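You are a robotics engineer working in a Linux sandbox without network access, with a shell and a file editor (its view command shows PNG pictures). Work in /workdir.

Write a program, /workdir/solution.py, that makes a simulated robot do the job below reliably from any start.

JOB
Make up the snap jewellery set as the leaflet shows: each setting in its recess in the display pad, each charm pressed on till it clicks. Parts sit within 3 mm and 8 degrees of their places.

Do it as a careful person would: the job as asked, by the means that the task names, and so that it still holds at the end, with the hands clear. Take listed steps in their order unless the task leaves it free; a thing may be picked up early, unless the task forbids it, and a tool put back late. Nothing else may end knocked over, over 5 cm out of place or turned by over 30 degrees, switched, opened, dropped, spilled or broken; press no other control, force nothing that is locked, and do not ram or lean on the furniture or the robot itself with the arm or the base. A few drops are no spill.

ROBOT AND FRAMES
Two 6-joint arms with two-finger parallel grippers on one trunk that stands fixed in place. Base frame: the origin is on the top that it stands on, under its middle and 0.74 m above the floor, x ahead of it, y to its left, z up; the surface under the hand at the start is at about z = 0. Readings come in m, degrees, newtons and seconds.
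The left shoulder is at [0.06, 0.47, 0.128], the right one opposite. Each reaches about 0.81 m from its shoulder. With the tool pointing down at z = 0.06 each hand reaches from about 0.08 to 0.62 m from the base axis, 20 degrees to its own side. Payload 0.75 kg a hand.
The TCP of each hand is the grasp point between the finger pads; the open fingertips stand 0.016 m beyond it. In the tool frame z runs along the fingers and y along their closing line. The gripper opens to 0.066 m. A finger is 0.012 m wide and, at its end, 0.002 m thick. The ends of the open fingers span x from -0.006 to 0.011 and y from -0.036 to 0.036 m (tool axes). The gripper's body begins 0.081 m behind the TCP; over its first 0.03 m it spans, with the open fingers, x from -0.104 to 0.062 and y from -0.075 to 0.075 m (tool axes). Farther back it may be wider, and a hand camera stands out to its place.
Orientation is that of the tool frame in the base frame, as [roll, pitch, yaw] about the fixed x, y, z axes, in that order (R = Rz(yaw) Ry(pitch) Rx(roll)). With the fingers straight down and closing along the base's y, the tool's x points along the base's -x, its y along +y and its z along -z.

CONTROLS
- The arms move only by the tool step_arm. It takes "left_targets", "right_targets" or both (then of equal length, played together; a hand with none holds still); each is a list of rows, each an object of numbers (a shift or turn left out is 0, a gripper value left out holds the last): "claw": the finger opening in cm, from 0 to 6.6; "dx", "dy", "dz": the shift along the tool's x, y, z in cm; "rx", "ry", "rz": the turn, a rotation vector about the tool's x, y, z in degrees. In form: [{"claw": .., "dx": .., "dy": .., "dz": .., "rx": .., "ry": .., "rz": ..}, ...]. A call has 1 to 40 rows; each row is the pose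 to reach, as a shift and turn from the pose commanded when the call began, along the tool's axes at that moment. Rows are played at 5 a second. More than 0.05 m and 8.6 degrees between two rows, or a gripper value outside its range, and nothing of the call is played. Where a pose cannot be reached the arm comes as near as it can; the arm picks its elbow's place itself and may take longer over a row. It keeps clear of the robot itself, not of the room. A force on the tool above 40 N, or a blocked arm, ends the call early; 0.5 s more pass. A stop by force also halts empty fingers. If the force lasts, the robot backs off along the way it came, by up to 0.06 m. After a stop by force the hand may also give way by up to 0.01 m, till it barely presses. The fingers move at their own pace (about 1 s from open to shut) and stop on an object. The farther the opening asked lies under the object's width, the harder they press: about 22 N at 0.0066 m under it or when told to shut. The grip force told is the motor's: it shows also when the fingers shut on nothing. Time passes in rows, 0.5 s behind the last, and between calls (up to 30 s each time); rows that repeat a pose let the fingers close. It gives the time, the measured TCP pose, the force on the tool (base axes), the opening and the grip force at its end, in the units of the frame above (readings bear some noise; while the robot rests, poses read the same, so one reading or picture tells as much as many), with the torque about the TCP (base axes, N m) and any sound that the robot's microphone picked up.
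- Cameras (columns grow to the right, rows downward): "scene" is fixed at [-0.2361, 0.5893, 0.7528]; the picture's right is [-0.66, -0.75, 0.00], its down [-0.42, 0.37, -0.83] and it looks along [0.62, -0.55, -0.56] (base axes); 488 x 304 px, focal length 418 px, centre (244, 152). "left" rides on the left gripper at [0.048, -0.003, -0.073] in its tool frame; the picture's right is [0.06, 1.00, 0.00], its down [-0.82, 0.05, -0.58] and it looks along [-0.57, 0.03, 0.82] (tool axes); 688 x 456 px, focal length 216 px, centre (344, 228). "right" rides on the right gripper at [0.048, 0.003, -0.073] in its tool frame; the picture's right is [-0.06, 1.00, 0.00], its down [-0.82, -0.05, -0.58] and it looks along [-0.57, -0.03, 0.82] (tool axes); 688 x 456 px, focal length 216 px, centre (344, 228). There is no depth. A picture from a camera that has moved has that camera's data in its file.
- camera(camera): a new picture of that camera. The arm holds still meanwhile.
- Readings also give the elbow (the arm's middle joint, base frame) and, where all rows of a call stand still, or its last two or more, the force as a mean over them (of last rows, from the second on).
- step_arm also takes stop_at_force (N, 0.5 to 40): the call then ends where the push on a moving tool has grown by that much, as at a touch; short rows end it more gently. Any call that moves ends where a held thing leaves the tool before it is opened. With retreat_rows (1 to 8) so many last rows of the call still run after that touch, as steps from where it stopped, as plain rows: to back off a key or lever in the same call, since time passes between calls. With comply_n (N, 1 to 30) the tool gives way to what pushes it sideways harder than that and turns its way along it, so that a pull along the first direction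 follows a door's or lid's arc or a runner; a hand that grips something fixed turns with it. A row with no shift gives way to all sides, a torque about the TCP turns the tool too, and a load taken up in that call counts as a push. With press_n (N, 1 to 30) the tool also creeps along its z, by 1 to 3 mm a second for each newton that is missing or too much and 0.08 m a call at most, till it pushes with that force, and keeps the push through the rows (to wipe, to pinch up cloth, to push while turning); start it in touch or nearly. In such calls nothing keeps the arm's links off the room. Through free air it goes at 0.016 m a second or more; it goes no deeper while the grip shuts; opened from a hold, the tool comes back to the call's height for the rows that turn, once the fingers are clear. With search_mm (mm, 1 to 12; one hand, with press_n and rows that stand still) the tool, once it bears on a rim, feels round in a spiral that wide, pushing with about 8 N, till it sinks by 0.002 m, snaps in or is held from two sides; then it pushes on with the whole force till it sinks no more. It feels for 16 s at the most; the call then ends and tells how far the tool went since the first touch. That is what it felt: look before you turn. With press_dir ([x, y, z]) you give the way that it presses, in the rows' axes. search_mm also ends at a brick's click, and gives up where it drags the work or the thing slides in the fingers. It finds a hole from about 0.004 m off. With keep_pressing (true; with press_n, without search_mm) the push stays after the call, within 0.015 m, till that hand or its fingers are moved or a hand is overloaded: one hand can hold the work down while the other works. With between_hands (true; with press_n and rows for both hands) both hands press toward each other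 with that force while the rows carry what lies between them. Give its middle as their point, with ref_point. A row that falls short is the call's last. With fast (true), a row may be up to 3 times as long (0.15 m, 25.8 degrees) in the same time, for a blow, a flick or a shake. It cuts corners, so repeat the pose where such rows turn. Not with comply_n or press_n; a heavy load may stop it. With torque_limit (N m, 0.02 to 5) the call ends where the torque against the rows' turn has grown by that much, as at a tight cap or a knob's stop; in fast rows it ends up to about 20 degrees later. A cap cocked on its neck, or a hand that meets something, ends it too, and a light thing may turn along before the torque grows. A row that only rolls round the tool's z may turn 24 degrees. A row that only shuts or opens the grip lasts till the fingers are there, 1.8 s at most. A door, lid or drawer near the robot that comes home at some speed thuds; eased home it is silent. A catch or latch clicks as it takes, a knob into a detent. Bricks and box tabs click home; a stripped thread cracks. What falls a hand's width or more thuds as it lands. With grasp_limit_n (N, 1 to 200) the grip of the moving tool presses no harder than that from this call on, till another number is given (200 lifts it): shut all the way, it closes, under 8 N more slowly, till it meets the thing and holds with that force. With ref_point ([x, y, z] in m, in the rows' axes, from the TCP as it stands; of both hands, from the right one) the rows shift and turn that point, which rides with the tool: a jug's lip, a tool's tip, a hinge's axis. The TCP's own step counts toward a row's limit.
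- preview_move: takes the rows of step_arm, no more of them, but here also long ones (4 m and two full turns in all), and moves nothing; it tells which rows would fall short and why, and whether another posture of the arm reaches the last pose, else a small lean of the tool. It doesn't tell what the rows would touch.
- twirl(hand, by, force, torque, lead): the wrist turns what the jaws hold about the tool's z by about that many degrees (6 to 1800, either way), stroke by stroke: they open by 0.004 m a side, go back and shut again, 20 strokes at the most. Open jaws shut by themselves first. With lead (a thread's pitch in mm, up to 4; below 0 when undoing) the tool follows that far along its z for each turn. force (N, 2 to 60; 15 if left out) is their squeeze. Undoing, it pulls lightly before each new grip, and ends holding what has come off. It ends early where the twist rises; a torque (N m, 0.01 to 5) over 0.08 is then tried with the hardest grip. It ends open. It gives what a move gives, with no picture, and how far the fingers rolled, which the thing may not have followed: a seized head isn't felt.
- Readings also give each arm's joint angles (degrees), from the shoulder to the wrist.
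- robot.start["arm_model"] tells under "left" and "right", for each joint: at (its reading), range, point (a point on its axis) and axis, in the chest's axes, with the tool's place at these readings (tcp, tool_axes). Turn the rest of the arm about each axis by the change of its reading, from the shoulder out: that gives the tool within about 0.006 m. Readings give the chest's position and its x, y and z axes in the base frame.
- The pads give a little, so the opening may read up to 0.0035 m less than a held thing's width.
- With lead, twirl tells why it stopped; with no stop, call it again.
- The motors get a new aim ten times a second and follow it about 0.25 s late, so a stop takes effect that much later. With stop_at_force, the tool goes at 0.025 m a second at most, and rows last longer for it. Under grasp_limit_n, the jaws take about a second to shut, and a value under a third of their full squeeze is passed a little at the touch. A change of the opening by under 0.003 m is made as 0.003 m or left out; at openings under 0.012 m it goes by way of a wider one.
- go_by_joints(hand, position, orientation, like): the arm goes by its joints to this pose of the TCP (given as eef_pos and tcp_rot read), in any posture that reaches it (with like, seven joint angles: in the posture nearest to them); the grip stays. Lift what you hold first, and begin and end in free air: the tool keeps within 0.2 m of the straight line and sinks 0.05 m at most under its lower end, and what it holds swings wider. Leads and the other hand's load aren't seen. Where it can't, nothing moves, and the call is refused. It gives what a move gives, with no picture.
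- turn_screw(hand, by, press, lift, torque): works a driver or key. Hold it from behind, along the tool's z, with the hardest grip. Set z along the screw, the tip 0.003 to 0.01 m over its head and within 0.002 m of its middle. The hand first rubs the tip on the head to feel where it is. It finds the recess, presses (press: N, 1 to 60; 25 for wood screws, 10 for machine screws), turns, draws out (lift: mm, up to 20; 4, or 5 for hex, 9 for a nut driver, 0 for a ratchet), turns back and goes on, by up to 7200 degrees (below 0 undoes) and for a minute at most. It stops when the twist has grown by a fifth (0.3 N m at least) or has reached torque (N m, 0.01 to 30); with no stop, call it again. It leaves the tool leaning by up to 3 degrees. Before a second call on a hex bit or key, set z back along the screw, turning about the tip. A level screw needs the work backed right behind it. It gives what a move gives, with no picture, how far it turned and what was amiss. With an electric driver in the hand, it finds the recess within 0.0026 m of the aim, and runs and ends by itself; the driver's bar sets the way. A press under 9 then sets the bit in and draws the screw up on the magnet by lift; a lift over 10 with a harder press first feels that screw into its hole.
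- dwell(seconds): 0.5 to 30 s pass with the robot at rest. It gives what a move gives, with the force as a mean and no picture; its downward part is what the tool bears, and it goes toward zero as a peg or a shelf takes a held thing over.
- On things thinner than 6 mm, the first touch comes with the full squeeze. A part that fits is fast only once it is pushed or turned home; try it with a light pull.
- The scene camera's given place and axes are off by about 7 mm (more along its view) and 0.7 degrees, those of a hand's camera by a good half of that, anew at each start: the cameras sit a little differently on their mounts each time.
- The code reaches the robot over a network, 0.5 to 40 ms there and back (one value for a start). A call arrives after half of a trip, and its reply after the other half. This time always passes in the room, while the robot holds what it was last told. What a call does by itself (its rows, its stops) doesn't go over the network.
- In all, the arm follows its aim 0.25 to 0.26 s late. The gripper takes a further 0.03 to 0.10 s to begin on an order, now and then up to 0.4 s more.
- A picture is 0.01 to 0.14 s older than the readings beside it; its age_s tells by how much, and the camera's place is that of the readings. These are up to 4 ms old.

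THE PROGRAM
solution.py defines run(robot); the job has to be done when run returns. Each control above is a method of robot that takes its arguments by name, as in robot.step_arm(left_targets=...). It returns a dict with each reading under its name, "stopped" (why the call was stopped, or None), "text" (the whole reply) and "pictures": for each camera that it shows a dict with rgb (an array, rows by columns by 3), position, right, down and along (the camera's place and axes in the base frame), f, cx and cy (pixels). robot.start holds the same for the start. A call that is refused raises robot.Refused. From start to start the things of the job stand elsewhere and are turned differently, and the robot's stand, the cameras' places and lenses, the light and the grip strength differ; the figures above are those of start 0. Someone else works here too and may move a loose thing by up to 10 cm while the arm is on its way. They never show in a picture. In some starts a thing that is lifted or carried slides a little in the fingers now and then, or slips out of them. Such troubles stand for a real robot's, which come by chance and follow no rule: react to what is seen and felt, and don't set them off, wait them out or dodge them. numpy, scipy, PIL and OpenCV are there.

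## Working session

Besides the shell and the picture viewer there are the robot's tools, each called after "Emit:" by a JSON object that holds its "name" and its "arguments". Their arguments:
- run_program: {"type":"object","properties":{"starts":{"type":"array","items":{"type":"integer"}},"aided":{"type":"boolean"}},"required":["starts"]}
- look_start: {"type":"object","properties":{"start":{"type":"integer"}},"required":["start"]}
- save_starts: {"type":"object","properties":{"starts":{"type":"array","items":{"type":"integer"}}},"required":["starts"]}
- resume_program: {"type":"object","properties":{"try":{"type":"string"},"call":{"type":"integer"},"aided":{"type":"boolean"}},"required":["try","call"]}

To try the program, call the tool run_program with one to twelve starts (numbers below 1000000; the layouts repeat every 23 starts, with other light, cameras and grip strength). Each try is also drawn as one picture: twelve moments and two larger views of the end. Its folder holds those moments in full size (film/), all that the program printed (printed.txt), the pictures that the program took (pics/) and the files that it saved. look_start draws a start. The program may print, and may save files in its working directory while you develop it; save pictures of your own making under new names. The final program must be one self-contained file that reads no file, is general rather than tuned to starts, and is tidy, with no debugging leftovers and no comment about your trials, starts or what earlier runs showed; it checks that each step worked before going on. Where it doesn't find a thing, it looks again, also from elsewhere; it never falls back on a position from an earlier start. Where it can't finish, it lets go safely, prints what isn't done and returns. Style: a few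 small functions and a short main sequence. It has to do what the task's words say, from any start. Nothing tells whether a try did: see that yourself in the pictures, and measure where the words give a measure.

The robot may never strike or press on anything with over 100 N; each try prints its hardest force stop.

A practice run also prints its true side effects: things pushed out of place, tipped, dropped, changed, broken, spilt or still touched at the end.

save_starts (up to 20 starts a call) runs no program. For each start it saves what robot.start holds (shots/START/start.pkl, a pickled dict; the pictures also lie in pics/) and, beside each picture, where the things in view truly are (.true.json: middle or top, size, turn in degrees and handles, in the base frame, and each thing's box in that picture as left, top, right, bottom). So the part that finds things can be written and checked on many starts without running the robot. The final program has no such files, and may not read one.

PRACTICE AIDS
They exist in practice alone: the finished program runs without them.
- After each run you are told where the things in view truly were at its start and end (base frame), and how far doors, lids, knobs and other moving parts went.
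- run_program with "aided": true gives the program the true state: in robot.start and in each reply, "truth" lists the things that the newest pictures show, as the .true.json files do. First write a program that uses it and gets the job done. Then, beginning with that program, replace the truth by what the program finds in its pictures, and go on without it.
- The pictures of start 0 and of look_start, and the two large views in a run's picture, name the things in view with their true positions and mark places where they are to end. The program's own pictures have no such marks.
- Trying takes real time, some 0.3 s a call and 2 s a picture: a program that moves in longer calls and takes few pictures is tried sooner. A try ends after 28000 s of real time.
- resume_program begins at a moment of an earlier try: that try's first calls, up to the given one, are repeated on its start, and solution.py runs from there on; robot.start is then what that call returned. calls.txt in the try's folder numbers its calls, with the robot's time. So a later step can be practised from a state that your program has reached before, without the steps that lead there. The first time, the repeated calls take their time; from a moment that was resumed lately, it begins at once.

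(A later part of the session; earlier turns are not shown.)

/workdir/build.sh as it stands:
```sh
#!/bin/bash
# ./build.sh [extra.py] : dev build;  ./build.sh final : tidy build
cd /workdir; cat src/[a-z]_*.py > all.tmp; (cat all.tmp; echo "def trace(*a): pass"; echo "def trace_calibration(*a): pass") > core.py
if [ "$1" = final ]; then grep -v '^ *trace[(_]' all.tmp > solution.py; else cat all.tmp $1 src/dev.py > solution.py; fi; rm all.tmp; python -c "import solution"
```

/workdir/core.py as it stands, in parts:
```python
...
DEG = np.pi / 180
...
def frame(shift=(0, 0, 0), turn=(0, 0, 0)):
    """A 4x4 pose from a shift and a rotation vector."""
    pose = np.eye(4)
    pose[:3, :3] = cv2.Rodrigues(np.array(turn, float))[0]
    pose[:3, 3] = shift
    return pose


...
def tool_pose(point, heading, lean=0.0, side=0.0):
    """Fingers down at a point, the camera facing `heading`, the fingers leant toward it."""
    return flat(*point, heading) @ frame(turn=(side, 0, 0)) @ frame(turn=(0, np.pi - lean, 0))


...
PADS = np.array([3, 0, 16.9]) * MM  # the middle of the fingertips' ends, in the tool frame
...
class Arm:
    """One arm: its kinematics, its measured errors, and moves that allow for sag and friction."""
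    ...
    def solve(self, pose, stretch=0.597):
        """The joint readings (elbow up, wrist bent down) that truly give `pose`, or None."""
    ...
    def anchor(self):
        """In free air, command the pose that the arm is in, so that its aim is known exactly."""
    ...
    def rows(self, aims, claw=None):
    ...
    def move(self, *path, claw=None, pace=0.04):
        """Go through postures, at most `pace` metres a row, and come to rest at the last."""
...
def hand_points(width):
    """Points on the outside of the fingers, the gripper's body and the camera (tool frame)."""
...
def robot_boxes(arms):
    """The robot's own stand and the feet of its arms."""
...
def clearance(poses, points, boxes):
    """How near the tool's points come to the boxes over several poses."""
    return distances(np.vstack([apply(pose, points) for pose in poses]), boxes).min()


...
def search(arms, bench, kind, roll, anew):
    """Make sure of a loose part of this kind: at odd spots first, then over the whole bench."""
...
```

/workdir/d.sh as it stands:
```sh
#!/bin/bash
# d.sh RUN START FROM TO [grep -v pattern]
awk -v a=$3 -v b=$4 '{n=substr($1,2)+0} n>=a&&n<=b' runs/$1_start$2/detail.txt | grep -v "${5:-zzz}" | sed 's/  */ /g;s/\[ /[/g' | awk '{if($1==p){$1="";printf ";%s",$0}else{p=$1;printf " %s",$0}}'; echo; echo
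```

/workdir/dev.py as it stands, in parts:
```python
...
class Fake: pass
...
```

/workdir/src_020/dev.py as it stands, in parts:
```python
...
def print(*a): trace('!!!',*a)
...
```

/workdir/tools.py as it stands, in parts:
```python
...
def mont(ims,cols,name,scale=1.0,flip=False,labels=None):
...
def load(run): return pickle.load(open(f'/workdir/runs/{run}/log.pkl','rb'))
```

Emit:
{"name": "run_program", "arguments": {"starts": [16,17,18,19,20,21,22,26,33], "aided": true}}

```text
start 16: the program ran to its end; ended at 757 s after 483 calls; force stops 0; side effects: none; picture: runs/022_start16/film.png
truly, at the start (base frame, m): hair slide middle [0.502, 0.016, 0.006], turned 81.0 degrees; long pendant middle [0.29, 0.025, 0.006], turned -73.0 degrees; heart brooch middle [0.417, 0.007, 0.006], turned 179.0 degrees; drop earring middle [0.183, -0.088, 0.006], turned 74.0 degrees; drop earring middle [0.536, 0.124, 0.006], turned 43.0 degrees; pink snap charm middle [0.508, -0.113, 0.006], turned 118.0 degrees; white snap charm middle [0.24, -0.203, 0.006], turned 160.0 degrees; blue snap charm middle [0.184, -0.378, 0.006], turned -86.0 degrees; green snap charm middle [0.496, -0.375, 0.006], turned 149.0 degrees; white snap charm middle [0.28, -0.347, 0.006], turned -39.0 degrees; pink snap charm middle [0.356, -0.544, 0.006], turned -84.0 degrees; blue snap charm middle [0.209, -0.142, 0.006], turned -89.0 degrees; green snap charm middle [0.342, -0.496, 0.006], turned 54.0 degrees; white snap charm middle [0.337, -0.347, 0.006], turned 125.0 degrees; yellow snap charm middle [0.44, -0.358, 0.006], turned 39.0 degrees; yellow snap charm middle [0.419, -0.403, 0.006], turned -51.0 degrees
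truly, at the end (base frame, m): hair slide middle [0.426, -0.227, 0.021], turned -90.0 degrees; long pendant middle [0.352, -0.19, 0.021], turned -89.0 degrees; heart brooch middle [0.411, -0.118, 0.021], turned -91.0 degrees; drop earring middle [0.335, -0.129, 0.021], turned -89.0 degrees; drop earring middle [0.335, -0.253, 0.021], turned -88.0 degrees; pink snap charm middle [0.426, -0.182, 0.029], turned -17.0 degrees; white snap charm middle [0.426, -0.208, 0.029], turned 176.0 degrees; blue snap charm middle [0.425, -0.104, 0.029], turned -28.0 degrees; pink snap charm middle [0.426, -0.26, 0.029], turned 131.0 degrees; green snap charm middle [0.322, -0.191, 0.029], turned 149.0 degrees; white snap charm middle [0.399, -0.118, 0.029], turned 110.0 degrees; pink snap charm middle [0.374, -0.19, 0.029], turned -23.0 degrees; blue snap charm middle [0.426, -0.234, 0.029], turned -58.0 degrees; green snap charm middle [0.424, -0.133, 0.029], turned 130.0 degrees; white snap charm middle [0.348, -0.19, 0.029], turned 95.0 degrees; yellow snap charm middle [0.329, -0.129, 0.029], turned 84.0 degrees
483 All done.
real 1346 cpu 68 calls 576

start 17: the program ran to its end; ended at 860 s after 571 calls; force stops 0; side effects: none; picture: runs/022_start17/film.png
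truly, at the start (base frame, m): hair slide middle [0.495, -0.002, 0.006], turned -86.0 degrees; long pendant middle [0.414, 0.023, 0.006], turned -36.0 degrees; heart brooch middle [0.113, 0.048, 0.006], turned 150.0 degrees; drop earring middle [0.116, -0.072, 0.006], turned 0.0 degrees; drop earring middle [0.205, 0.014, 0.006], turned -75.0 degrees; pink snap charm middle [0.39, -0.431, 0.006], turned 85.0 degrees; white snap charm middle [0.496, -0.322, 0.006], turned 165.0 degrees; blue snap charm middle [0.147, -0.271, 0.006], turned 109.0 degrees; pink snap charm middle [0.194, -0.554, 0.006], turned -120.0 degrees; green snap charm middle [0.22, -0.054, 0.006], turned 112.0 degrees; white snap charm middle [0.18, -0.446, 0.006], turned -134.0 degrees; pink snap charm middle [0.512, -0.444, 0.006], turned 26.0 degrees; blue snap charm middle [0.279, -0.424, 0.006], turned 135.0 degrees; green snap charm middle [0.489, -0.203, 0.006], turned 66.0 degrees; white snap charm middle [0.432, -0.567, 0.006], turned -15.0 degrees; yellow snap charm middle [0.355, -0.4, 0.006], turned -90.0 degrees
truly, at the end (base frame, m): hair slide middle [0.424, -0.229, 0.021], turned -89.0 degrees; long pendant middle [0.349, -0.193, 0.021], turned -89.0 degrees; heart brooch middle [0.406, -0.121, 0.021], turned -89.0 degrees; drop earring middle [0.334, -0.255, 0.021], turned -92.0 degrees; drop earring middle [0.331, -0.132, 0.021], turned -88.0 degrees; pink snap charm middle [0.423, -0.184, 0.029], turned 115.0 degrees; white snap charm middle [0.424, -0.21, 0.029], turned -162.0 degrees; blue snap charm middle [0.424, -0.236, 0.029], turned 125.0 degrees; pink snap charm middle [0.371, -0.193, 0.029], turned -74.0 degrees; green snap charm middle [0.42, -0.135, 0.029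], turned 112.0 degrees; white snap charm middle [0.345, -0.193, 0.029], turned -132.0 degrees; pink snap charm middle [0.425, -0.262, 0.029], turned 131.0 degrees; blue snap charm middle [0.42, -0.106, 0.029], turned 165.0 degrees; green snap charm middle [0.319, -0.194, 0.029], turned 47.0 degrees; white snap charm middle [0.395, -0.121, 0.029], turned -73.0 degrees; yellow snap charm middle [0.327, -0.255, 0.029], turned -75.0 degrees
54 slide into its recess: stopped in row 7 (right hand): the held thing left the tool
141 heart into its recess: it rests on the rim of its recess
202 earring into its recess: the fingers did not close on it
292 white charm on the slide: stopped in row 7 (right hand): the held thing left the tool
571 All done.
real 1522 cpu 78 calls 686

start 18: the program ran to its end; ended at 729 s after 464 calls; force stops 0; side effects: none; picture: runs/022_start18/film.png
truly, at the start (base frame, m): hair slide middle [0.497, 0.093, 0.006], turned -75.0 degrees; long pendant middle [0.313, -0.023, 0.006], turned -71.0 degrees; heart brooch middle [0.438, -0.022, 0.006], turned 178.0 degrees; drop earring middle [0.203, 0.002, 0.006], turned -152.0 degrees; drop earring middle [0.204, -0.079, 0.006], turned 54.0 degrees; pink snap charm middle [0.5, -0.065, 0.006], turned 118.0 degrees; white snap charm middle [0.329, -0.403, 0.006], turned -96.0 degrees; blue snap charm middle [0.266, -0.516, 0.006], turned 142.0 degrees; pink snap charm middle [0.375, -0.448, 0.006], turned -167.0 degrees; green snap charm middle [0.249, -0.241, 0.006], turned 59.0 degrees; white snap charm middle [0.309, -0.545, 0.006], turned 57.0 degrees; pink snap charm middle [0.478, -0.368, 0.006], turned -173.0 degrees; blue snap charm middle [0.26, -0.422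, 0.006], turned 65.0 degrees; green snap charm middle [0.39, -0.496, 0.006], turned 80.0 degrees; white snap charm middle [0.197, -0.307, 0.006], turned 9.0 degrees; yellow snap charm middle [0.331, -0.496, 0.006], turned 162.0 degrees
truly, at the end (base frame, m): hair slide middle [0.427, -0.226, 0.021], turned -90.0 degrees; long pendant middle [0.352, -0.19, 0.021], turned -90.0 degrees; heart brooch middle [0.411, -0.119, 0.021], turned -89.0 degrees; drop earring middle [0.335, -0.252, 0.021], turned -91.0 degrees; drop earring middle [0.335, -0.129, 0.021], turned -90.0 degrees; pink snap charm middle [0.426, -0.181, 0.029], turned 119.0 degrees; white snap charm middle [0.347, -0.19, 0.029], turned -96.0 degrees; blue snap charm middle [0.425, -0.104, 0.029], turned -157.0 degrees; pink snap charm middle [0.373, -0.19, 0.029], turned -122.0 degrees; green snap charm middle [0.321, -0.19, 0.029], turned 14.0 degrees; white snap charm middle [0.4, -0.119, 0.029], turned 75.0 degrees; pink snap charm middle [0.427, -0.259, 0.029], turned -113.0 degrees; blue snap charm middle [0.427, -0.233, 0.029], turned 126.0 degrees; green snap charm middle [0.425, -0.133, 0.029], turned 141.0 degrees; white snap charm middle [0.426, -0.207, 0.029], turned 55.0 degrees; yellow snap charm middle [0.328, -0.252, 0.029], turned -154.0 degrees
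464 All done.
real 1332 cpu 71 calls 557

start 19: the program ran to its end; ended at 712 s after 465 calls; force stops 0; side effects: none; picture: runs/022_start19/film.png
truly, at the start (base frame, m): hair slide middle [0.454, 0.023, 0.006], turned -69.0 degrees; long pendant middle [0.213, -0.004, 0.006], turned -172.0 degrees; heart brooch middle [0.346, -0.011, 0.006], turned 111.0 degrees; drop earring middle [0.126, 0.063, 0.006], turned 95.0 degrees; drop earring middle [0.222, -0.255, 0.006], turned -50.0 degrees; pink snap charm middle [0.331, -0.584, 0.006], turned 59.0 degrees; white snap charm middle [0.304, -0.381, 0.006], turned -36.0 degrees; blue snap charm middle [0.413, -0.372, 0.006], turned -74.0 degrees; pink snap charm middle [0.255, -0.337, 0.006], turned -133.0 degrees; green snap charm middle [0.068, -0.307, 0.006], turned -69.0 degrees; white snap charm middle [0.361, -0.438, 0.006], turned 151.0 degrees; pink snap charm middle [0.254, -0.447, 0.006], turned 81.0 degrees; blue snap charm middle [0.371, -0.338, 0.006], turned -17.0 degrees; green snap charm middle [0.498, -0.108, 0.006], turned 12.0 degrees; white snap charm middle [0.494, -0.365, 0.006], turned 91.0 degrees; yellow snap charm middle [0.391, -0.511, 0.006], turned 120.0 degrees
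truly, at the end (base frame, m): hair slide middle [0.426, -0.226, 0.021], turned -90.0 degrees; long pendant middle [0.353, -0.189, 0.021], turned -90.0 degrees; heart brooch middle [0.411, -0.119, 0.021], turned -90.0 degrees; drop earring middle [0.335, -0.252, 0.021], turned -92.0 degrees; drop earring middle [0.335, -0.129, 0.021], turned -90.0 degrees; pink snap charm middle [0.374, -0.19, 0.029], turned 42.0 degrees; white snap charm middle [0.427, -0.207, 0.029], turned 39.0 degrees; blue snap charm middle [0.425, -0.104, 0.029], turned -44.0 degrees; pink snap charm middle [0.427, -0.181, 0.029], turned -119.0 degrees; green snap charm middle [0.425, -0.133, 0.029], turned -84.0 degrees; white snap charm middle [0.4, -0.118, 0.029], turned 151.0 degrees; pink snap charm middle [0.426, -0.259, 0.029], turned 156.0 degrees; blue snap charm middle [0.426, -0.233, 0.029], turned -2.0 degrees; green snap charm middle [0.322, -0.189, 0.029], turned 16.0 degrees; white snap charm middle [0.348, -0.189, 0.029], turned 121.0 degrees; yellow snap charm middle [0.329, -0.129, 0.029], turned 165.0 degrees
465 All done.
real 1312 cpu 70 calls 558

start 20: the program ran to its end; ended at 890 s after 582 calls; force stops 0; side effects: none; picture: runs/022_start20/film.png
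truly, at the start (base frame, m): hair slide middle [0.494, 0.025, 0.006], turned -77.0 degrees; long pendant middle [0.365, 0.054, 0.006], turned -94.0 degrees; heart brooch middle [0.403, -0.016, 0.006], turned -87.0 degrees; drop earring middle [0.182, -0.111, 0.006], turned -116.0 degrees; drop earring middle [0.5, -0.092, 0.006], turned -55.0 degrees; pink snap charm middle [0.493, -0.404, 0.006], turned -178.0 degrees; white snap charm middle [0.499, -0.464, 0.006], turned -81.0 degrees; blue snap charm middle [0.287, -0.4, 0.006], turned 42.0 degrees; pink snap charm middle [0.158, -0.345, 0.006], turned -38.0 degrees; green snap charm middle [0.203, -0.177, 0.006], turned -20.0 degrees; white snap charm middle [0.438, -0.441, 0.006], turned 70.0 degrees; pink snap charm middle [0.308, -0.532, 0.006], turned 176.0 degrees; blue snap charm middle [0.485, -0.155, 0.006], turned 91.0 degrees; green snap charm middle [0.21, -0.359, 0.006], turned -98.0 degrees; white snap charm middle [0.219, -0.228, 0.006], turned 105.0 degrees; yellow snap charm middle [0.47, -0.342, 0.006], turned -34.0 degrees
truly, at the end (base frame, m): hair slide middle [0.427, -0.226, 0.021], turned -90.0 degrees; long pendant middle [0.352, -0.19, 0.021], turned -91.0 degrees; heart brooch middle [0.411, -0.119, 0.021], turned -90.0 degrees; drop earring middle [0.335, -0.252, 0.021], turned -88.0 degrees; drop earring middle [0.336, -0.127, 0.021], turned -90.0 degrees; pink snap charm middle [0.428, -0.181, 0.029], turned -147.0 degrees; white snap charm middle [0.347, -0.19, 0.029], turned -83.0 degrees; blue snap charm middle [0.425, -0.104, 0.029], turned 74.0 degrees; pink snap charm middle [0.428, -0.259, 0.029], turned -174.0 degrees; green snap charm middle [0.321, -0.19, 0.029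], turned -81.0 degrees; white snap charm middle [0.428, -0.207, 0.029], turned 145.0 degrees; pink snap charm middle [0.373, -0.19, 0.029], turned -123.0 degrees; blue snap charm middle [0.428, -0.233, 0.029], turned -179.0 degrees; green snap charm middle [0.425, -0.133, 0.029], turned -68.0 degrees; white snap charm middle [0.4, -0.119, 0.029], turned -136.0 degrees; yellow snap charm middle [0.33, -0.127, 0.029], turned 11.0 degrees
149 heart into its recess: stopped in row 7 (right hand): the held thing left the tool
206 earring into its recess: it rests on the rim of its recess
524 yellow charm on the earring: the fingers did not close on it
582 All done.
real 1611 cpu 100 calls 713

start 21: the program ran to its end; ended at 1200 s after 753 calls; force stops 1, the hardest at 40 N; side effects: none; picture: runs/022_start21/film.png
truly, at the start (base frame, m): hair slide middle [0.495, 0.055, 0.006], turned -87.0 degrees; long pendant middle [0.398, 0.065, 0.006], turned -95.0 degrees; heart brooch middle [0.401, -0.007, 0.006], turned 68.0 degrees; drop earring middle [0.308, 0.061, 0.006], turned 136.0 degrees; drop earring middle [0.277, -0.006, 0.006], turned 87.0 degrees; pink snap charm middle [0.236, -0.31, 0.006], turned -23.0 degrees; white snap charm middle [0.495, -0.151, 0.006], turned -56.0 degrees; blue snap charm middle [0.305, -0.414, 0.006], turned 43.0 degrees; green snap charm middle [0.155, -0.346, 0.006], turned 115.0 degrees; white snap charm middle [0.237, -0.13, 0.006], turned 96.0 degrees; blue snap charm middle [0.433, -0.436, 0.006], turned -155.0 degrees; green snap charm middle [0.469, -0.395, 0.006], turned 19.0 degrees; white snap charm middle [0.128, -0.301, 0.006], turned -95.0 degrees; yellow snap charm middle [0.258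, -0.204, 0.006], turned -69.0 degrees; yellow snap charm middle [0.182, -0.283, 0.006], turned 18.0 degrees; moulding base plate middle [0.375, 0.374, 0.033], turned -90.0 degrees
truly, at the end (base frame, m): hair slide middle [0.426, -0.226, 0.021], turned -90.0 degrees; long pendant middle [0.352, -0.19, 0.021], turned -91.0 degrees; heart brooch middle [0.41, -0.118, 0.021], turned -90.0 degrees; drop earring middle [0.334, -0.252, 0.021], turned -90.0 degrees; drop earring middle [0.334, -0.128, 0.021], turned -89.0 degrees; pink snap charm middle [0.426, -0.181, 0.029], turned -39.0 degrees; white snap charm middle [0.426, -0.207, 0.029], turned -26.0 degrees; blue snap charm middle [0.426, -0.233, 0.029], turned 118.0 degrees; pink snap charm middle [0.426, -0.259, 0.029], turned 30.0 degrees; green snap charm middle [0.155, -0.346, 0.006], turned 115.0 degrees; white snap charm middle [0.237, -0.13, 0.006], turned 96.0 degrees; blue snap charm middle [0.433, -0.436, 0.006], turned -155.0 degrees; green snap charm middle [0.469, -0.395, 0.006], turned 19.0 degrees; white snap charm middle [0.128, -0.301, 0.006], turned -95.0 degrees; yellow snap charm middle [0.258, -0.204, 0.006], turned -69.0 degrees; yellow snap charm middle [0.182, -0.283, 0.006], turned 18.0 degrees
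126 slide into its recess: it rests on the rim of its recess
302 earring into its recess: it rests on the rim of its recess
427 pink charm on the slide: the place is out of reach
475 pink charm on the pendant: the arm could not follow
484 pink charm on the pendant: stopped in row 13 (right hand): the force on the tool passed its limit at 40 N (the readings are from after the stop)
492 pink charm on the pendant: the arm could not follow
556 pink charm on the pendant: it was not found
624 pink charm on the pendant: it was not found
684 pink charm on the pendant: it was not found
752 pink charm on the pendant: it was not found
752 Giving up: 7 attempts were in vain
753 Not done: pink charm on the pendant; white charm on the pendant; green charm on the pendant; blue charm on the heart; green charm on the heart; white charm on the heart; yellow charm on the earring; yellow charm on the earring
real 2062 cpu 200 calls 994

start 22: the program ran to its end; ended at 640 s after 418 calls; force stops 0; side effects: none; picture: runs/022_start22/film.png
truly, at the start (base frame, m): hair slide middle [0.468, 0.012, 0.006], turned -108.0 degrees; long pendant middle [0.186, 0.038, 0.006], turned -112.0 degrees; heart brooch middle [0.208, -0.073, 0.006], turned -40.0 degrees; drop earring middle [0.297, 0.044, 0.006], turned -176.0 degrees; drop earring middle [0.497, -0.165, 0.006], turned -162.0 degrees; pink snap charm middle [0.518, -0.403, 0.006], turned 92.0 degrees; white snap charm middle [0.49, -0.306, 0.006], turned -37.0 degrees; blue snap charm middle [0.373, -0.445, 0.006], turned -34.0 degrees; pink snap charm middle [0.265, -0.379, 0.006], turned -95.0 degrees; green snap charm middle [0.495, -0.25, 0.006], turned 125.0 degrees; white snap charm middle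 [0.306, -0.031, 0.006], turned -109.0 degrees; pink snap charm middle [0.32, -0.363, 0.006], turned 102.0 degrees; blue snap charm middle [0.498, -0.113, 0.006], turned -101.0 degrees; green snap charm middle [0.482, -0.516, 0.006], turned 139.0 degrees; white snap charm middle [0.188, -0.364, 0.006], turned -35.0 degrees; yellow snap charm middle [0.368, -0.392, 0.006], turned 96.0 degrees
truly, at the end (base frame, m): hair slide middle [0.426, -0.226, 0.021], turned -90.0 degrees; long pendant middle [0.352, -0.19, 0.021], turned -89.0 degrees; heart brooch middle [0.411, -0.117, 0.021], turned -90.0 degrees; drop earring middle [0.335, -0.251, 0.021], turned -90.0 degrees; drop earring middle [0.336, -0.127, 0.021], turned -90.0 degrees; pink snap charm middle [0.373, -0.189, 0.029], turned 167.0 degrees; white snap charm middle [0.426, -0.207, 0.029], turned 39.0 degrees; blue snap charm middle [0.424, -0.103, 0.029], turned 11.0 degrees; pink snap charm middle [0.426, -0.259, 0.029], turned -50.0 degrees; green snap charm middle [0.321, -0.19, 0.029], turned 111.0 degrees; white snap charm middle [0.347, -0.19, 0.029], turned -168.0 degrees; pink snap charm middle [0.427, -0.181, 0.029], turned 116.0 degrees; blue snap charm middle [0.426, -0.233, 0.029], turned -162.0 degrees; green snap charm middle [0.424, -0.132, 0.029], turned -132.0 degrees; white snap charm middle [0.399, -0.117, 0.029], turned -81.0 degrees; yellow snap charm middle [0.329, -0.127, 0.029], turned 126.0 degrees
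418 All done.
real 1199 cpu 58 calls 501

start 26: the program ran to its end; ended at 765 s after 493 calls; force stops 0; side effects: none; picture: runs/022_start26/film.png
truly, at the start (base frame, m): hair slide middle [0.222, -0.027, 0.006], turned 177.0 degrees; long pendant middle [0.404, 0.07, 0.006], turned -86.0 degrees; heart brooch middle [0.363, 0.003, 0.006], turned -90.0 degrees; drop earring middle [0.221, 0.066, 0.006], turned -175.0 degrees; drop earring middle [0.317, 0.07, 0.006], turned -85.0 degrees; pink snap charm middle [0.236, -0.248, 0.006], turned 5.0 degrees; white snap charm middle [0.562, -0.443, 0.006], turned -141.0 degrees; blue snap charm middle [0.357, -0.348, 0.006], turned 81.0 degrees; pink snap charm middle [0.391, -0.502, 0.006], turned 146.0 degrees; green snap charm middle [0.177, -0.238, 0.006], turned -85.0 degrees; white snap charm middle [0.317, -0.381, 0.006], turned -126.0 degrees; pink snap charm middle [0.472, -0.347, 0.006], turned -164.0 degrees; blue snap charm middle [0.213, -0.172, 0.006], turned -20.0 degrees; green snap charm middle [0.233, -0.375, 0.006], turned 79.0 degrees; white snap charm middle [0.318, -0.463, 0.006], turned 45.0 degrees; yellow snap charm middle [0.172, -0.353, 0.006], turned 44.0 degrees
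truly, at the end (base frame, m): hair slide middle [0.426, -0.227, 0.021], turned -90.0 degrees; long pendant middle [0.351, -0.19, 0.021], turned -90.0 degrees; heart brooch middle [0.41, -0.118, 0.021], turned -91.0 degrees; drop earring middle [0.335, -0.252, 0.021], turned -90.0 degrees; drop earring middle [0.335, -0.129, 0.021], turned -90.0 degrees; pink snap charm middle [0.426, -0.182, 0.029], turned -10.0 degrees; white snap charm middle [0.399, -0.118, 0.029], turned -143.0 degrees; blue snap charm middle [0.426, -0.234, 0.029], turned 142.0 degrees; pink snap charm middle [0.373, -0.19, 0.029], turned -154.0 degrees; green snap charm middle [0.321, -0.19, 0.029], turned -132.0 degrees; white snap charm middle [0.426, -0.208, 0.029], turned -66.0 degrees; pink snap charm middle [0.426, -0.26, 0.029], turned -118.0 degrees; blue snap charm middle [0.424, -0.104, 0.029], turned -36.0 degrees; green snap charm middle [0.424, -0.133, 0.029], turned 124.0 degrees; white snap charm middle [0.347, -0.19, 0.029], turned 59.0 degrees; yellow snap charm middle [0.328, -0.252, 0.029], turned 29.0 degrees
493 All done.
real 1367 cpu 69 calls 588

start 33: the program ran to its end; ended at 753 s after 489 calls; force stops 0; side effects: none; picture: runs/022_start33/film.png
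truly, at the start (base frame, m): hair slide middle [0.498, 0.059, 0.006], turned -94.0 degrees; long pendant middle [0.363, -0.001, 0.006], turned -170.0 degrees; heart brooch middle [0.295, -0.025, 0.006], turned -91.0 degrees; drop earring middle [0.233, -0.173, 0.006], turned 9.0 degrees; drop earring middle [0.169, -0.177, 0.006], turned 144.0 degrees; pink snap charm middle [0.363, -0.349, 0.006], turned -178.0 degrees; white snap charm middle [0.488, -0.152, 0.006], turned 117.0 degrees; blue snap charm middle [0.269, -0.36, 0.006], turned -112.0 degrees; pink snap charm middle [0.334, -0.464, 0.006], turned -161.0 degrees; green snap charm middle [0.475, -0.492, 0.006], turned -148.0 degrees; white snap charm middle [0.225, -0.519, 0.006], turned 101.0 degrees; pink snap charm middle [0.116, -0.266, 0.006], turned 132.0 degrees; blue snap charm middle [0.23, -0.246, 0.006], turned 109.0 degrees; green snap charm middle [0.342, -0.559, 0.006], turned -28.0 degrees; white snap charm middle [0.504, -0.374, 0.006], turned -85.0 degrees; yellow snap charm middle [0.227, -0.392, 0.006], turned 15.0 degrees
truly, at the end (base frame, m): hair slide middle [0.426, -0.227, 0.021], turned -90.0 degrees; long pendant middle [0.352, -0.191, 0.021], turned -89.0 degrees; heart brooch middle [0.411, -0.12, 0.021], turned -90.0 degrees; drop earring middle [0.335, -0.129, 0.021], turned -90.0 degrees; drop earring middle [0.335, -0.253, 0.021], turned -88.0 degrees; pink snap charm middle [0.426, -0.182, 0.029], turned -163.0 degrees; white snap charm middle [0.426, -0.208, 0.029], turned -152.0 degrees; blue snap charm middle [0.425, -0.105, 0.029], turned -97.0 degrees; pink snap charm middle [0.373, -0.19, 0.029], turned -115.0 degrees; green snap charm middle [0.321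, -0.191, 0.029], turned -147.0 degrees; white snap charm middle [0.4, -0.119, 0.029], turned -64.0 degrees; pink snap charm middle [0.426, -0.26, 0.029], turned 132.0 degrees; blue snap charm middle [0.426, -0.234, 0.029], turned 154.0 degrees; green snap charm middle [0.425, -0.134, 0.029], turned 1.0 degrees; white snap charm middle [0.347, -0.191, 0.029], turned -115.0 degrees; yellow snap charm middle [0.329, -0.129, 0.029], turned 31.0 degrees
489 All done.
real 1382 cpu 70 calls 582
```

```bash
cd /workdir && ./d.sh 022 21 405 560 "fit\|found [wbgyhe]\|leaflet" | cut -c1-3000; ./d.sh 022 21 44 46 "fit" | cut -c1-1000; cat t53.py; python t53.py 022_start21 470 493
```

```text
 [405] blue right True 0 18 [0.303 -0.418 0. ] [409] land 0.0 0.2 1.2 [412] grip -1.4 [0.6 -0.2 -0.1] [415] held [0.4 0.1 -0. ] [-0. 0. 0.]; pad 64 0.63 [-0.1 0.1] [418] above [0.4 -0. 0. ] roll -60 [419] down [0.4 0.1 1.5] 4.2 [420] = 44.1 9.4 False [421] = 43.7 14.1 False [422] = 42.5 16.4 True; end [0.4 0.1 -0.5] 16.4 True [425] pink right True 14 18 [0.156 -0.396 0. ] [427] !!! pink charm on the slide: the place is out of reach [435] found pink [0.155 -0.395 0. ] 0.51; pink right False 30 18 [0.155 -0.395 0. ] [439] land 0.0 0.1 7.0 [442] grip -1.2 [-1.8 0.3 0.8] [445] held [-1.4 -0.7 0.8] [0. 0. 0.] [451] pink right True 0 18 [0.254 -0.31 0. ] [455] land 0.0 0.6 0.0 [458] grip -1.0 [-0.7 -0.2 0.4] [461] held [0.3 0.3 -0. ] [-0. -0. -0.]; pad 90 0.59 [-0.2 0.2] [465] above [0. 0.5 0. ] roll -48 [466] down [-0.2 1.3 1.2] 6.9 [467] = 44.6 9.6 False [468] = 44.4 13.3 False [469] = 43.0 14.4 True; end [-0.2 0.9 -0.5] 14.4 True [472] pink right True 14 18 [0.166 -0.556 0. ] [475] !!! pink charm on the pendant: the arm could not follow [483] found pink [0.165 -0.556 0. ] 0.54; pink right False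 22 18 [0.165 -0.556 0. ] [484] !!! pink charm on the pendant: stopped in row 13 (right hand): the force on the tool passed its limit at 40 N (the readings are from after the stop); the commanded pose is now the measured one [489] found pink [0.165 -0.556 0. ] 0.5; pink right True 14 18 [0.165 -0.556 0. ] [492] !!! pink charm on the pendant: the arm could not follow [500] found pink [0.165 -0.556 0. ] 0.52 [522] odd [([0.151, -0.349], 0.7), ([-0.066, -0.379], 0.59), ([0.323, -0.137], 0.51), ([0.325, -0.259], 0.5)] [544] odd [([-0.066, -0.379], 0.59), ([0.323, -0.137], 0.52), ([0.323, -0.259], 0.51)] [548] odd [([-0.052, -0.407], 0.58), ([-0.076, -0.407], 0.55), ([-0.119, -0.396], 0.55)]; fallen upturned 0.34; fallen on edge 0.5 [552] odd [([0.323, -0.13], 0.64), ([0.34, -0.13], 0.64), ([0.375, -0.193], 0.54)]; fallen upturned 0.48; fallen on edge 0.48 [556] odd [([0.323, -0.253], 0.63), ([0.375, -0.199], 0.55)]; fallen upturned 0.45; fallen on edge 0.44; !!! pink charm on the pendant: it was not found



from dev import *
import sys
run=sys.argv[1]; a,b=int(sys.argv[2]),int(sys.argv[3])
A,out=aims(run)
for i,q0,As,q1,r in out:
    if a<=i<=b:
        T=A.tcp(q1); print(i,len(As)-1,np.degrees(q1).round(1),np.degrees(As[-1]-q1).round(1),(apply(T,PADS)/MM).round(1),'lean',round(np.arccos(-T[2,2])/DEG),r['right_contact_force'])
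470 1 [ 30.   21.   98.    0.   61.5 -48.2] [-0.  -0.9 -0.5  0.  -0.1 -0. ] [ 424.8 -264.3   26.4] lean 0 [0.0, 0.2, 4.3]
471 3 [ 30.   21.   98.1   0.1  61.3 -48.3] [ 0.  -0.9 -0.5 -0.1  0.2  0.1] [ 425.3 -263.8   26.3] lean 0 [2.1, 1.0, 0.8]
472 5 [ 30.   18.7  95.8   0.3  66.2 -48.3] [-0.  -1.8 -1.1 -0.2  0.1 -0. ] [ 423.9 -263.8   53.9] lean 0 [-0.9, -0.4, -1.8]
473 13 [-25.  -21.9 143.3  -5.9  72.1 -25.3] [ 0.2 -0.5  0.4 -0.1 -0.3  0.9] [ 181.3 -557.7   64.9] lean 14 [2.2, -0.7, 0.8]
475 5 [-26.6 -21.4 149.3  -7.1  60.8 -24.8] [ 0.2  0.3  2.8 -0.4 -4.9  1.1] [ 178.9 -563.5   34.1] lean 10 [0.2, 1.0, 1.4]
476 1 [-26.6 -21.4 149.4  -7.1  60.7 -24.8] [ 0.2  0.2  2.7 -0.4 -4.8  1.1] [ 178.7 -563.4   33.7] lean 10 [0.9, 0.8, 1.3]
477 3 [-26.6 -21.3 149.5  -7.1  60.7 -24.9] [ 0.2  0.2  2.6 -0.4 -4.8  1.3] [ 178.3 -563.2   33.3] lean 10 [0.9, 1.4, 1.6]
478 7 [-24.2 -27.4 141.4  -5.8  75.6 -24.4] [ 0.1 -1.5  2.1 -0.3 -3.7  0.3] [ 186.  -557.3   89.7] lean 10 [-0.9, -0.7, -2.4]
480 15 [42.1 18.7 67.1  0.1 95.1 -2.2] [-0.2 -0.1 -1.6  0.   0.3 -0. ] [ 389.2 -173.9  200. ] lean 0 [-2.3, -3.4, -1.4]
482 16 [-24.8 -60.7 147.1  -7.6  71.8 -22.8] [-2.4  0.1  0.   0.8 -0.6 -2.6] [ 176.9 -561.1  149. ] lean 24 [0.5, -0.1, 1.4]
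484 23 [-17.4 -37.9 143.9  -9.8  73.3  70.1] [ 2.4 20.8 -2.4 -1.4  1.7 82.3] [ 194.2 -551.5  106.4] lean 10 [0.9, -0.5, 0.3]
486 19 [41.8 19.3 66.1 -0.  95.7 -2.5] [ 0.1 -0.7 -0.6  0.1 -0.2 -0.3] [ 392.6 -174.5  200.8] lean 0 [-3.3, -2.5, -1.9]
488 16 [-24.9 -60.3 147.2  -7.5  71.3 -23.3] [-2.  -0.6 -0.   0.6  0.1 -1.9] [ 178.  -561.7  147.7] lean 24 [0.9, 0.9, 0.4]
490 7 [-24.7 -22.  144.3  -6.   71.7 -24.3] [ 0.2  0.1 -1.   0.   0.1 -0.3] [ 177.2 -555.1   61.5] lean 14 [-2.2, 1.2, -0.5]
492 5 [-25.6 -21.3 149.9  -6.9  59.9 -24.1] [-0.8  0.1  2.2 -0.6 -4.   0.4] [ 180.1 -560.2   31.1] lean 10 [0.3, 0.6, 1.4]
493 1 [-25.7 -21.3 149.9  -6.9  59.9 -24.1] [-0.8  0.1  2.2 -0.6 -4.   0.4] [ 180.  -560.2   31. ] lean 10 [1.0, 0.3, 1.5]
```

View /workdir/runs/022_start21/film.png

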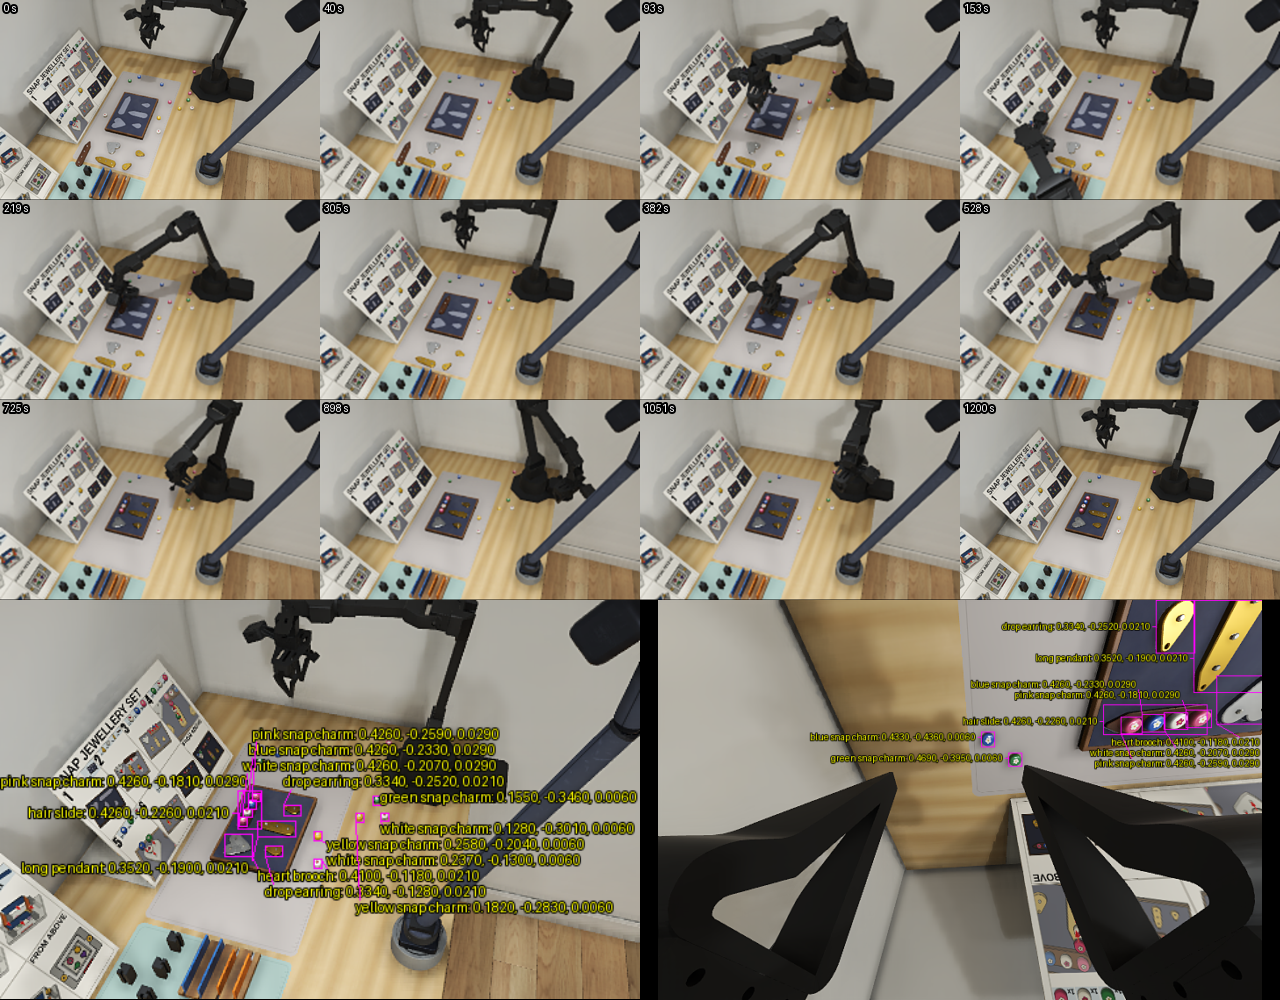

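```bash
cd /workdir && python - <<'E'
from dev import *
LL=load('022_start21'); L=[l for l in LL if l[0]!='note']
for c in (475,484,492): print(c,L[c][2]['text'][:420],'\n')
r=Fake(); r.start=L[0][2]; A=Arm(r,'right'); A.errors=[l[2] for l in LL if l[1]=='calib'][0][0]
print(np.degrees(A.limits).round()); print(A.pivots.round(3)); print(np.degrees(A.errors[:6]).round(1), A.errors[12:15])
ims=[np.asarray(L[c][2]['pictures']['right']['rgb']) for c in (474,483)]
for c in (474,483): print([(t['name'][:5],t['centre']) for t in L[c][2]['truth'] if 'pink' in t['name']])
mont(ims,2,'a',1.0)
E
cat t54.py; ./d.sh 022 21 40 50 "fit" | cut -c1-1000
```

```text
475 clock: 780.6
left_eef_pos: [0.387, 0.4728, 0.2059]
left_tcp_rot: [179.9, 0.1, 180.0]
left_contact_force: [-0.6, -0.8, 0.0]
left_torque: [-0.02, 0.03, -0.04]
left_grip_width: 0.0659
left_grip_force: 0.0
left_joint angles: [-0.4, -6.0, 0.0, 101.1, -0.1, 84.7, -0.5]
left_elbow: [0.0881, 0.4701, 0.4329]
right_eef_pos: [0.1871, -0.558, 0.0485]
right_tcp_rot: [-178.6, -10.4, -178.0]
right_contact_force: [0.2, 1.0, 1.4]
rig 

484 clock: 800.7
left_eef_pos: [0.387, 0.4727, 0.2059]
left_tcp_rot: [179.9, 0.1, 179.9]
left_contact_force: [0.1, 0.5, 0.0]
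left_torque: [0.01, 0.0, 0.01]
left_grip_width: 0.0659
left_grip_force: 0.1
left_joint angles: [-0.4, -6.0, 0.0, 101.1, -0.1, 84.7, -0.5]
left_elbow: [0.0881, 0.4701, 0.4329]
right_eef_pos: [0.197, -0.5473, 0.1213]
right_tcp_rot: [-177.1, 9.0, 95.4]
right_contact_force: [0.9, -0.5, 0.3]
right_torqu 

492 clock: 817.7
left_eef_pos: [0.387, 0.4727, 0.2059]
left_tcp_rot: [179.9, 0.1, 179.9]
left_contact_force: [0.1, -0.6, 0.4]
left_torque: [0.01, 0.02, 0.01]
left_grip_width: 0.0659
left_grip_force: 0.0
left_joint angles: [-0.4, -6.0, 0.0, 101.1, -0.1, 84.7, -0.5]
left_elbow: [0.0881, 0.4701, 0.4329]
right_eef_pos: [0.1882, -0.5547, 0.0455]
right_tcp_rot: [-178.6, -10.1, -177.8]
right_contact_force: [0.3, 0.6, 1.4]
right 

[[-175.  175.]
 [-104.   70.]
 [   2.  178.]
 [-175.  175.]
 [-105.  126.]
 [-175.  175.]]
[[ 0.06  -0.47   0.08 ]
 [ 0.06  -0.47   0.128]
 [ 0.06  -0.47   0.434]
 [ 0.257 -0.437  0.444]
 [ 0.356 -0.421  0.449]
 [ 0.354 -0.421  0.344]]
[-0.2 -0.1 -0.1 -0.  -0.7  2.4] [-0.0047 -0.0031  0.0008]
[('pink ', [0.426, -0.181, 0.029]), ('pink ', [0.168, -0.552, 0.006])]
[('pink ', [0.426, -0.181, 0.029]), ('pink ', [0.168, -0.552, 0.006])]
from dev import *
import re,sys
for run in sys.argv[1:]:
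    L=[l for l in load(run) if l[0]!='note']; n=0
    for c,l in enumerate(L):
        r=l[2]
        x=[t for t in r.get('text','').split('\n') if re.search('reach|leant|short|block|longer|posture|elbow (?!:)',t) and not re.match(r'(left|right)_',t)]
        if x and n<6: n+=1; print(run,c,l[0],np.round(r.get('right_joint angles',[])).tolist(),[t[:170] for t in x[:2]])
    del L
 [43] found slide [0.493 0.095 0. ] 0.94; found pendant [0.368 0.064 0. ] 0.88; found heart [0.388 -0.006 0. ] 0.77; found earring [0.313 0.061 0. ] 0.87; found earring [0.283 -0.01 0. ] 0.85; found pink [0.234 -0.313 0. ] 0.32; found white [0.126 -0.305 0. ] 0.22; found white [0.495 -0.157 0. ] 0.2; found white [0.236 -0.134 0. ] 0.18; found blue [0.431 -0.44 0. ] 0.3; found blue [0.303 -0.418 0. ] 0.3; found green [0.153 -0.349 0. ] 0.3; found green [0.466 -0.4 0. ] 0.24; found yellow [0.257 -0.207 0. ] 0.37; found yellow [0.18 -0.286 0. ] 0.36; odd [([-0.065, 0.038], 0.53), ([0.322, -0.255], 0.51), ([0.381, -0.193], 0.51), ([0.446, -0.232], 0.5)]
```

View /workdir/v/a.png

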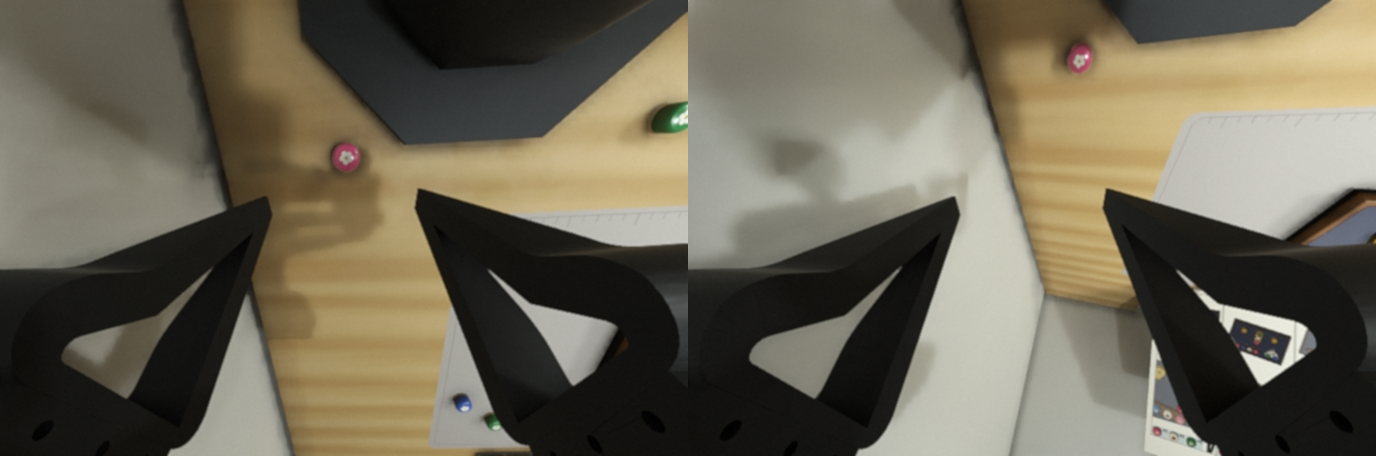

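```bash
cd /workdir && python - <<'E'
from dev import *
import re
LL=load('022_start21'); L=[l for l in LL if l[0]!='note']
for c,l in enumerate(L):
    r=l[2]
    x=[t for t in r.get('text','').split('\n') if re.search('reach|leant|short|block|longer|posture|clear',t) and not re.match(r'(left|right)_',t)]
    if x: print(c,l[0],np.round(r.get('right_joint angles',[])).tolist(),[t[:330] for t in x[:2]])
E
./d.sh 022 21 50 70 "fit" | cut -c1-1000; grep -h "'" /dev/null; python - <<'E'
import json,glob
for s in range(23):
    T={}
    for f in glob.glob(f'/workdir/shots/{s}/pics/*.true.json'):
        for t in json.load(open(f))['things']: T[(t['name'],tuple(t['centre']))]=t
    ch=[t['centre'] for t in T.values() if 'snap charm' in t['name']]
    import math
    print(s,len(ch),[(c[:2],round(math.hypot(c[0]-0.06,c[1]+0.47),3)) for c in ch if math.hypot(c[0]-0.06,c[1]+0.47)<0.16],end=' | ')
E
```

```text
475 step_arm [-27.0, -22.0, 0.0, 149.0, -7.0, 61.0, -25.0] ["right hand out of reach, approached as far as the arm can: row 3 (row 3: the arm would meet the robot's body; short by 0.013 m and 2.0 degrees)"]
492 step_arm [-26.0, -21.0, 0.0, 150.0, -7.0, 60.0, -24.0] ["right hand out of reach, approached as far as the arm can: row 3 (row 3: the arm would meet the robot's body; short by 0.01 m and 2.0 degrees)"]
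545 step_arm [142.0, -26.0, 0.0, 144.0, -0.0, 63.0, -2.0] ["right hand out of reach, approached as far as the arm can: row 8 (row 8: the arm would meet the robot's body; short by 0.004 m and 1.0 degrees)"]
 [65] found slide [0.494 0.095 0. ] 0.93; found pendant [0.368 0.063 0. ] 0.89; found heart [0.388 -0.006 0. ] 0.74; found earring [0.313 0.061 0. ] 0.87; found earring [0.284 -0.011 0. ] 0.87; found pink [0.166 -0.556 0. ] 0.4; found pink [0.156 -0.396 0. ] 0.37; found pink [0.235 -0.314 0. ] 0.33; found white [0.496 -0.157 0. ] 0.25; found white [0.126 -0.305 0. ] 0.2; found white [0.236 -0.134 0. ] 0.2; found blue [0.303 -0.418 0. ] 0.34; found blue [0.431 -0.441 0. ] 0.33; found green [0.467 -0.4 0. ] 0.29; found green [0.153 -0.349 0. ] 0.24; found yellow [0.18 -0.286 0. ] 0.42; found yellow [0.257 -0.207 0. ] 0.36; slide left False 14 27 [0.494 0.095 0. ]

0 11 [([0.096, -0.333], 0.142), ([0.195, -0.537], 0.151)] | 1 11 [] | 2 11 [] | 3 11 [] | 4 11 [([0.176, -0.45], 0.118)] | 5 11 [] | 6 9 [] | 7 11 [] | 8 11 [([0.13, -0.356], 0.134), ([0.207, -0.481], 0.147)] | 9 11 [([0.208, -0.471], 0.148)] | 10 11 [] | 11 11 [([0.124, -0.357], 0.13)] | 12 11 [([0.073, -0.337], 0.134), ([0.192, -0.389], 0.155)] | 13 11 [([0.16, -0.381], 0.134)] | 14 11 [([0.213, -0.46], 0.153)] | 15 11 [] | 16 11 [([0.184, -0.378], 0.154)] | 17 11 [([0.194, -0.554], 0.158), ([0.18, -0.446], 0.122)] | 18 11 [] | 19 11 [] | 20 11 [([0.158, -0.345], 0.159)] | 21 10 [([0.155, -0.346], 0.156)] | 22 11 [] | 
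```

```bash
cd /workdir && cat > exp_guard.py <<'E'


def run(robot):
    import pickle,time
    arm=Arm(robot,'right'); arm.anchor()
    arm.move(np.radians([20,-20,125,0,75,0]))
    rng=np.random.default_rng(0); out=[]; t0=time.time()
    while len(out)<900 and time.time()-t0<900:
        b=rng.uniform(-60,100)*DEG; r=rng.uniform(0.11,0.2); z=rng.choice([0.004,0.004,0.03,0.06,0.12])
        p=np.array([0.06+r*np.cos(b),-0.47+r*np.sin(b),z])
        pose=tool_pose(p,b+rng.uniform(-180,180)*DEG,rng.uniform(-40,40)*DEG)@frame(-PADS)
        q=arm.solve(pose)
        if q is None or clearance([pose],hand_points(0.03),robot_boxes([arm]))<-0.005: continue
        res=robot.r.preview_move(**arm.rows([arm.aim+(q-arm.aim)*t for t in (0.25,0.5,0.75,1)]))
        out.append((q,res['text']))
    for q,t in out[:5]: print(np.degrees(q).round(),t[:300],list(res))
    pickle.dump(out,open('guard.pkl','wb'))
E
./build.sh exp_guard.py
```

```text
(no output)
```

Emit:
{"name": "run_program", "arguments": {"starts": [21], "aided": true}}

```text
start 21: the program ran to its end; ended at 47 s after 902 calls; force stops 0; side effects: none; picture: runs/023_start21/film.png
truly, at the start (base frame, m): hair slide middle [0.495, 0.055, 0.006], turned -87.0 degrees; long pendant middle [0.398, 0.065, 0.006], turned -95.0 degrees; heart brooch middle [0.401, -0.007, 0.006], turned 68.0 degrees; drop earring middle [0.308, 0.061, 0.006], turned 136.0 degrees; drop earring middle [0.277, -0.006, 0.006], turned 87.0 degrees; pink snap charm middle [0.236, -0.31, 0.006], turned -23.0 degrees; white snap charm middle [0.495, -0.151, 0.006], turned -56.0 degrees; blue snap charm middle [0.305, -0.414, 0.006], turned 43.0 degrees; green snap charm middle [0.155, -0.346, 0.006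], turned 115.0 degrees; white snap charm middle [0.237, -0.13, 0.006], turned 96.0 degrees; blue snap charm middle [0.433, -0.436, 0.006], turned -155.0 degrees; green snap charm middle [0.469, -0.395, 0.006], turned 19.0 degrees; white snap charm middle [0.128, -0.301, 0.006], turned -95.0 degrees; yellow snap charm middle [0.258, -0.204, 0.006], turned -69.0 degrees; yellow snap charm middle [0.182, -0.283, 0.006], turned 18.0 degrees; moulding base plate middle [0.375, 0.374, 0.033], turned -90.0 degrees
truly, at the end (base frame, m): hair slide middle [0.495, 0.055, 0.006], turned -87.0 degrees; long pendant middle [0.398, 0.065, 0.006], turned -95.0 degrees; heart brooch middle [0.401, -0.007, 0.006], turned 68.0 degrees; drop earring middle [0.308, 0.061, 0.006], turned 136.0 degrees; drop earring middle [0.277, -0.006, 0.006], turned 87.0 degrees; pink snap charm middle [0.236, -0.31, 0.006], turned -23.0 degrees; white snap charm middle [0.495, -0.151, 0.006], turned -56.0 degrees; blue snap charm middle [0.305, -0.414, 0.006], turned 43.0 degrees; green snap charm middle [0.155, -0.346, 0.006], turned 115.0 degrees; white snap charm middle [0.237, -0.13, 0.006], turned 96.0 degrees; blue snap charm middle [0.433, -0.436, 0.006], turned -155.0 degrees; green snap charm middle [0.469, -0.395, 0.006], turned 19.0 degrees; white snap charm middle [0.128, -0.301, 0.006], turned -95.0 degrees; yellow snap charm middle [0.258, -0.204, 0.006], turned -69.0 degrees; yellow snap charm middle [0.182, -0.283, 0.006], turned 18.0 degrees; moulding base plate middle [0.375, 0.374, 0.033], turned -90.0 degrees
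2 [ -1. -20. 149.  -9.  63. 151.] right hand would fall short: row 4 (row 4: the arm would meet the robot's body; short by 0.004 m and 4.0 degrees; no clear posture reaches the last pose from here; it does with the tool turned by [12.0, 8.0, -4.0] degrees about the base axes) ['stopped', 'text', 'right hand would fall short', 'truth', 'pictures']
2 [-36. -14. 138.  -2.  72.  -6.] every row is in reach ['stopped', 'text', 'right hand would fall short', 'truth', 'pictures']
2 [ 22. -17. 152.  -7.  42.  61.] every row is in reach ['stopped', 'text', 'right hand would fall short', 'truth', 'pictures']
2 [-18. -31. 137.   7.  80.  47.] every row is in reach ['stopped', 'text', 'right hand would fall short', 'truth', 'pictures']
2 [ 95. -16. 142.  -8.  79. 166.] right hand would fall short: row 4 (row 4: the arm would meet the robot's body; short by 0.003 m and 2.0 degrees; no clear posture reaches the last pose from here; it does with the tool turned by [-5.0, 12.0, -7.0] degrees about the base axes) ['stopped', 'text', 'right hand would fall short', 'truth', 'pictures']
real 348 cpu 12 calls 3
```

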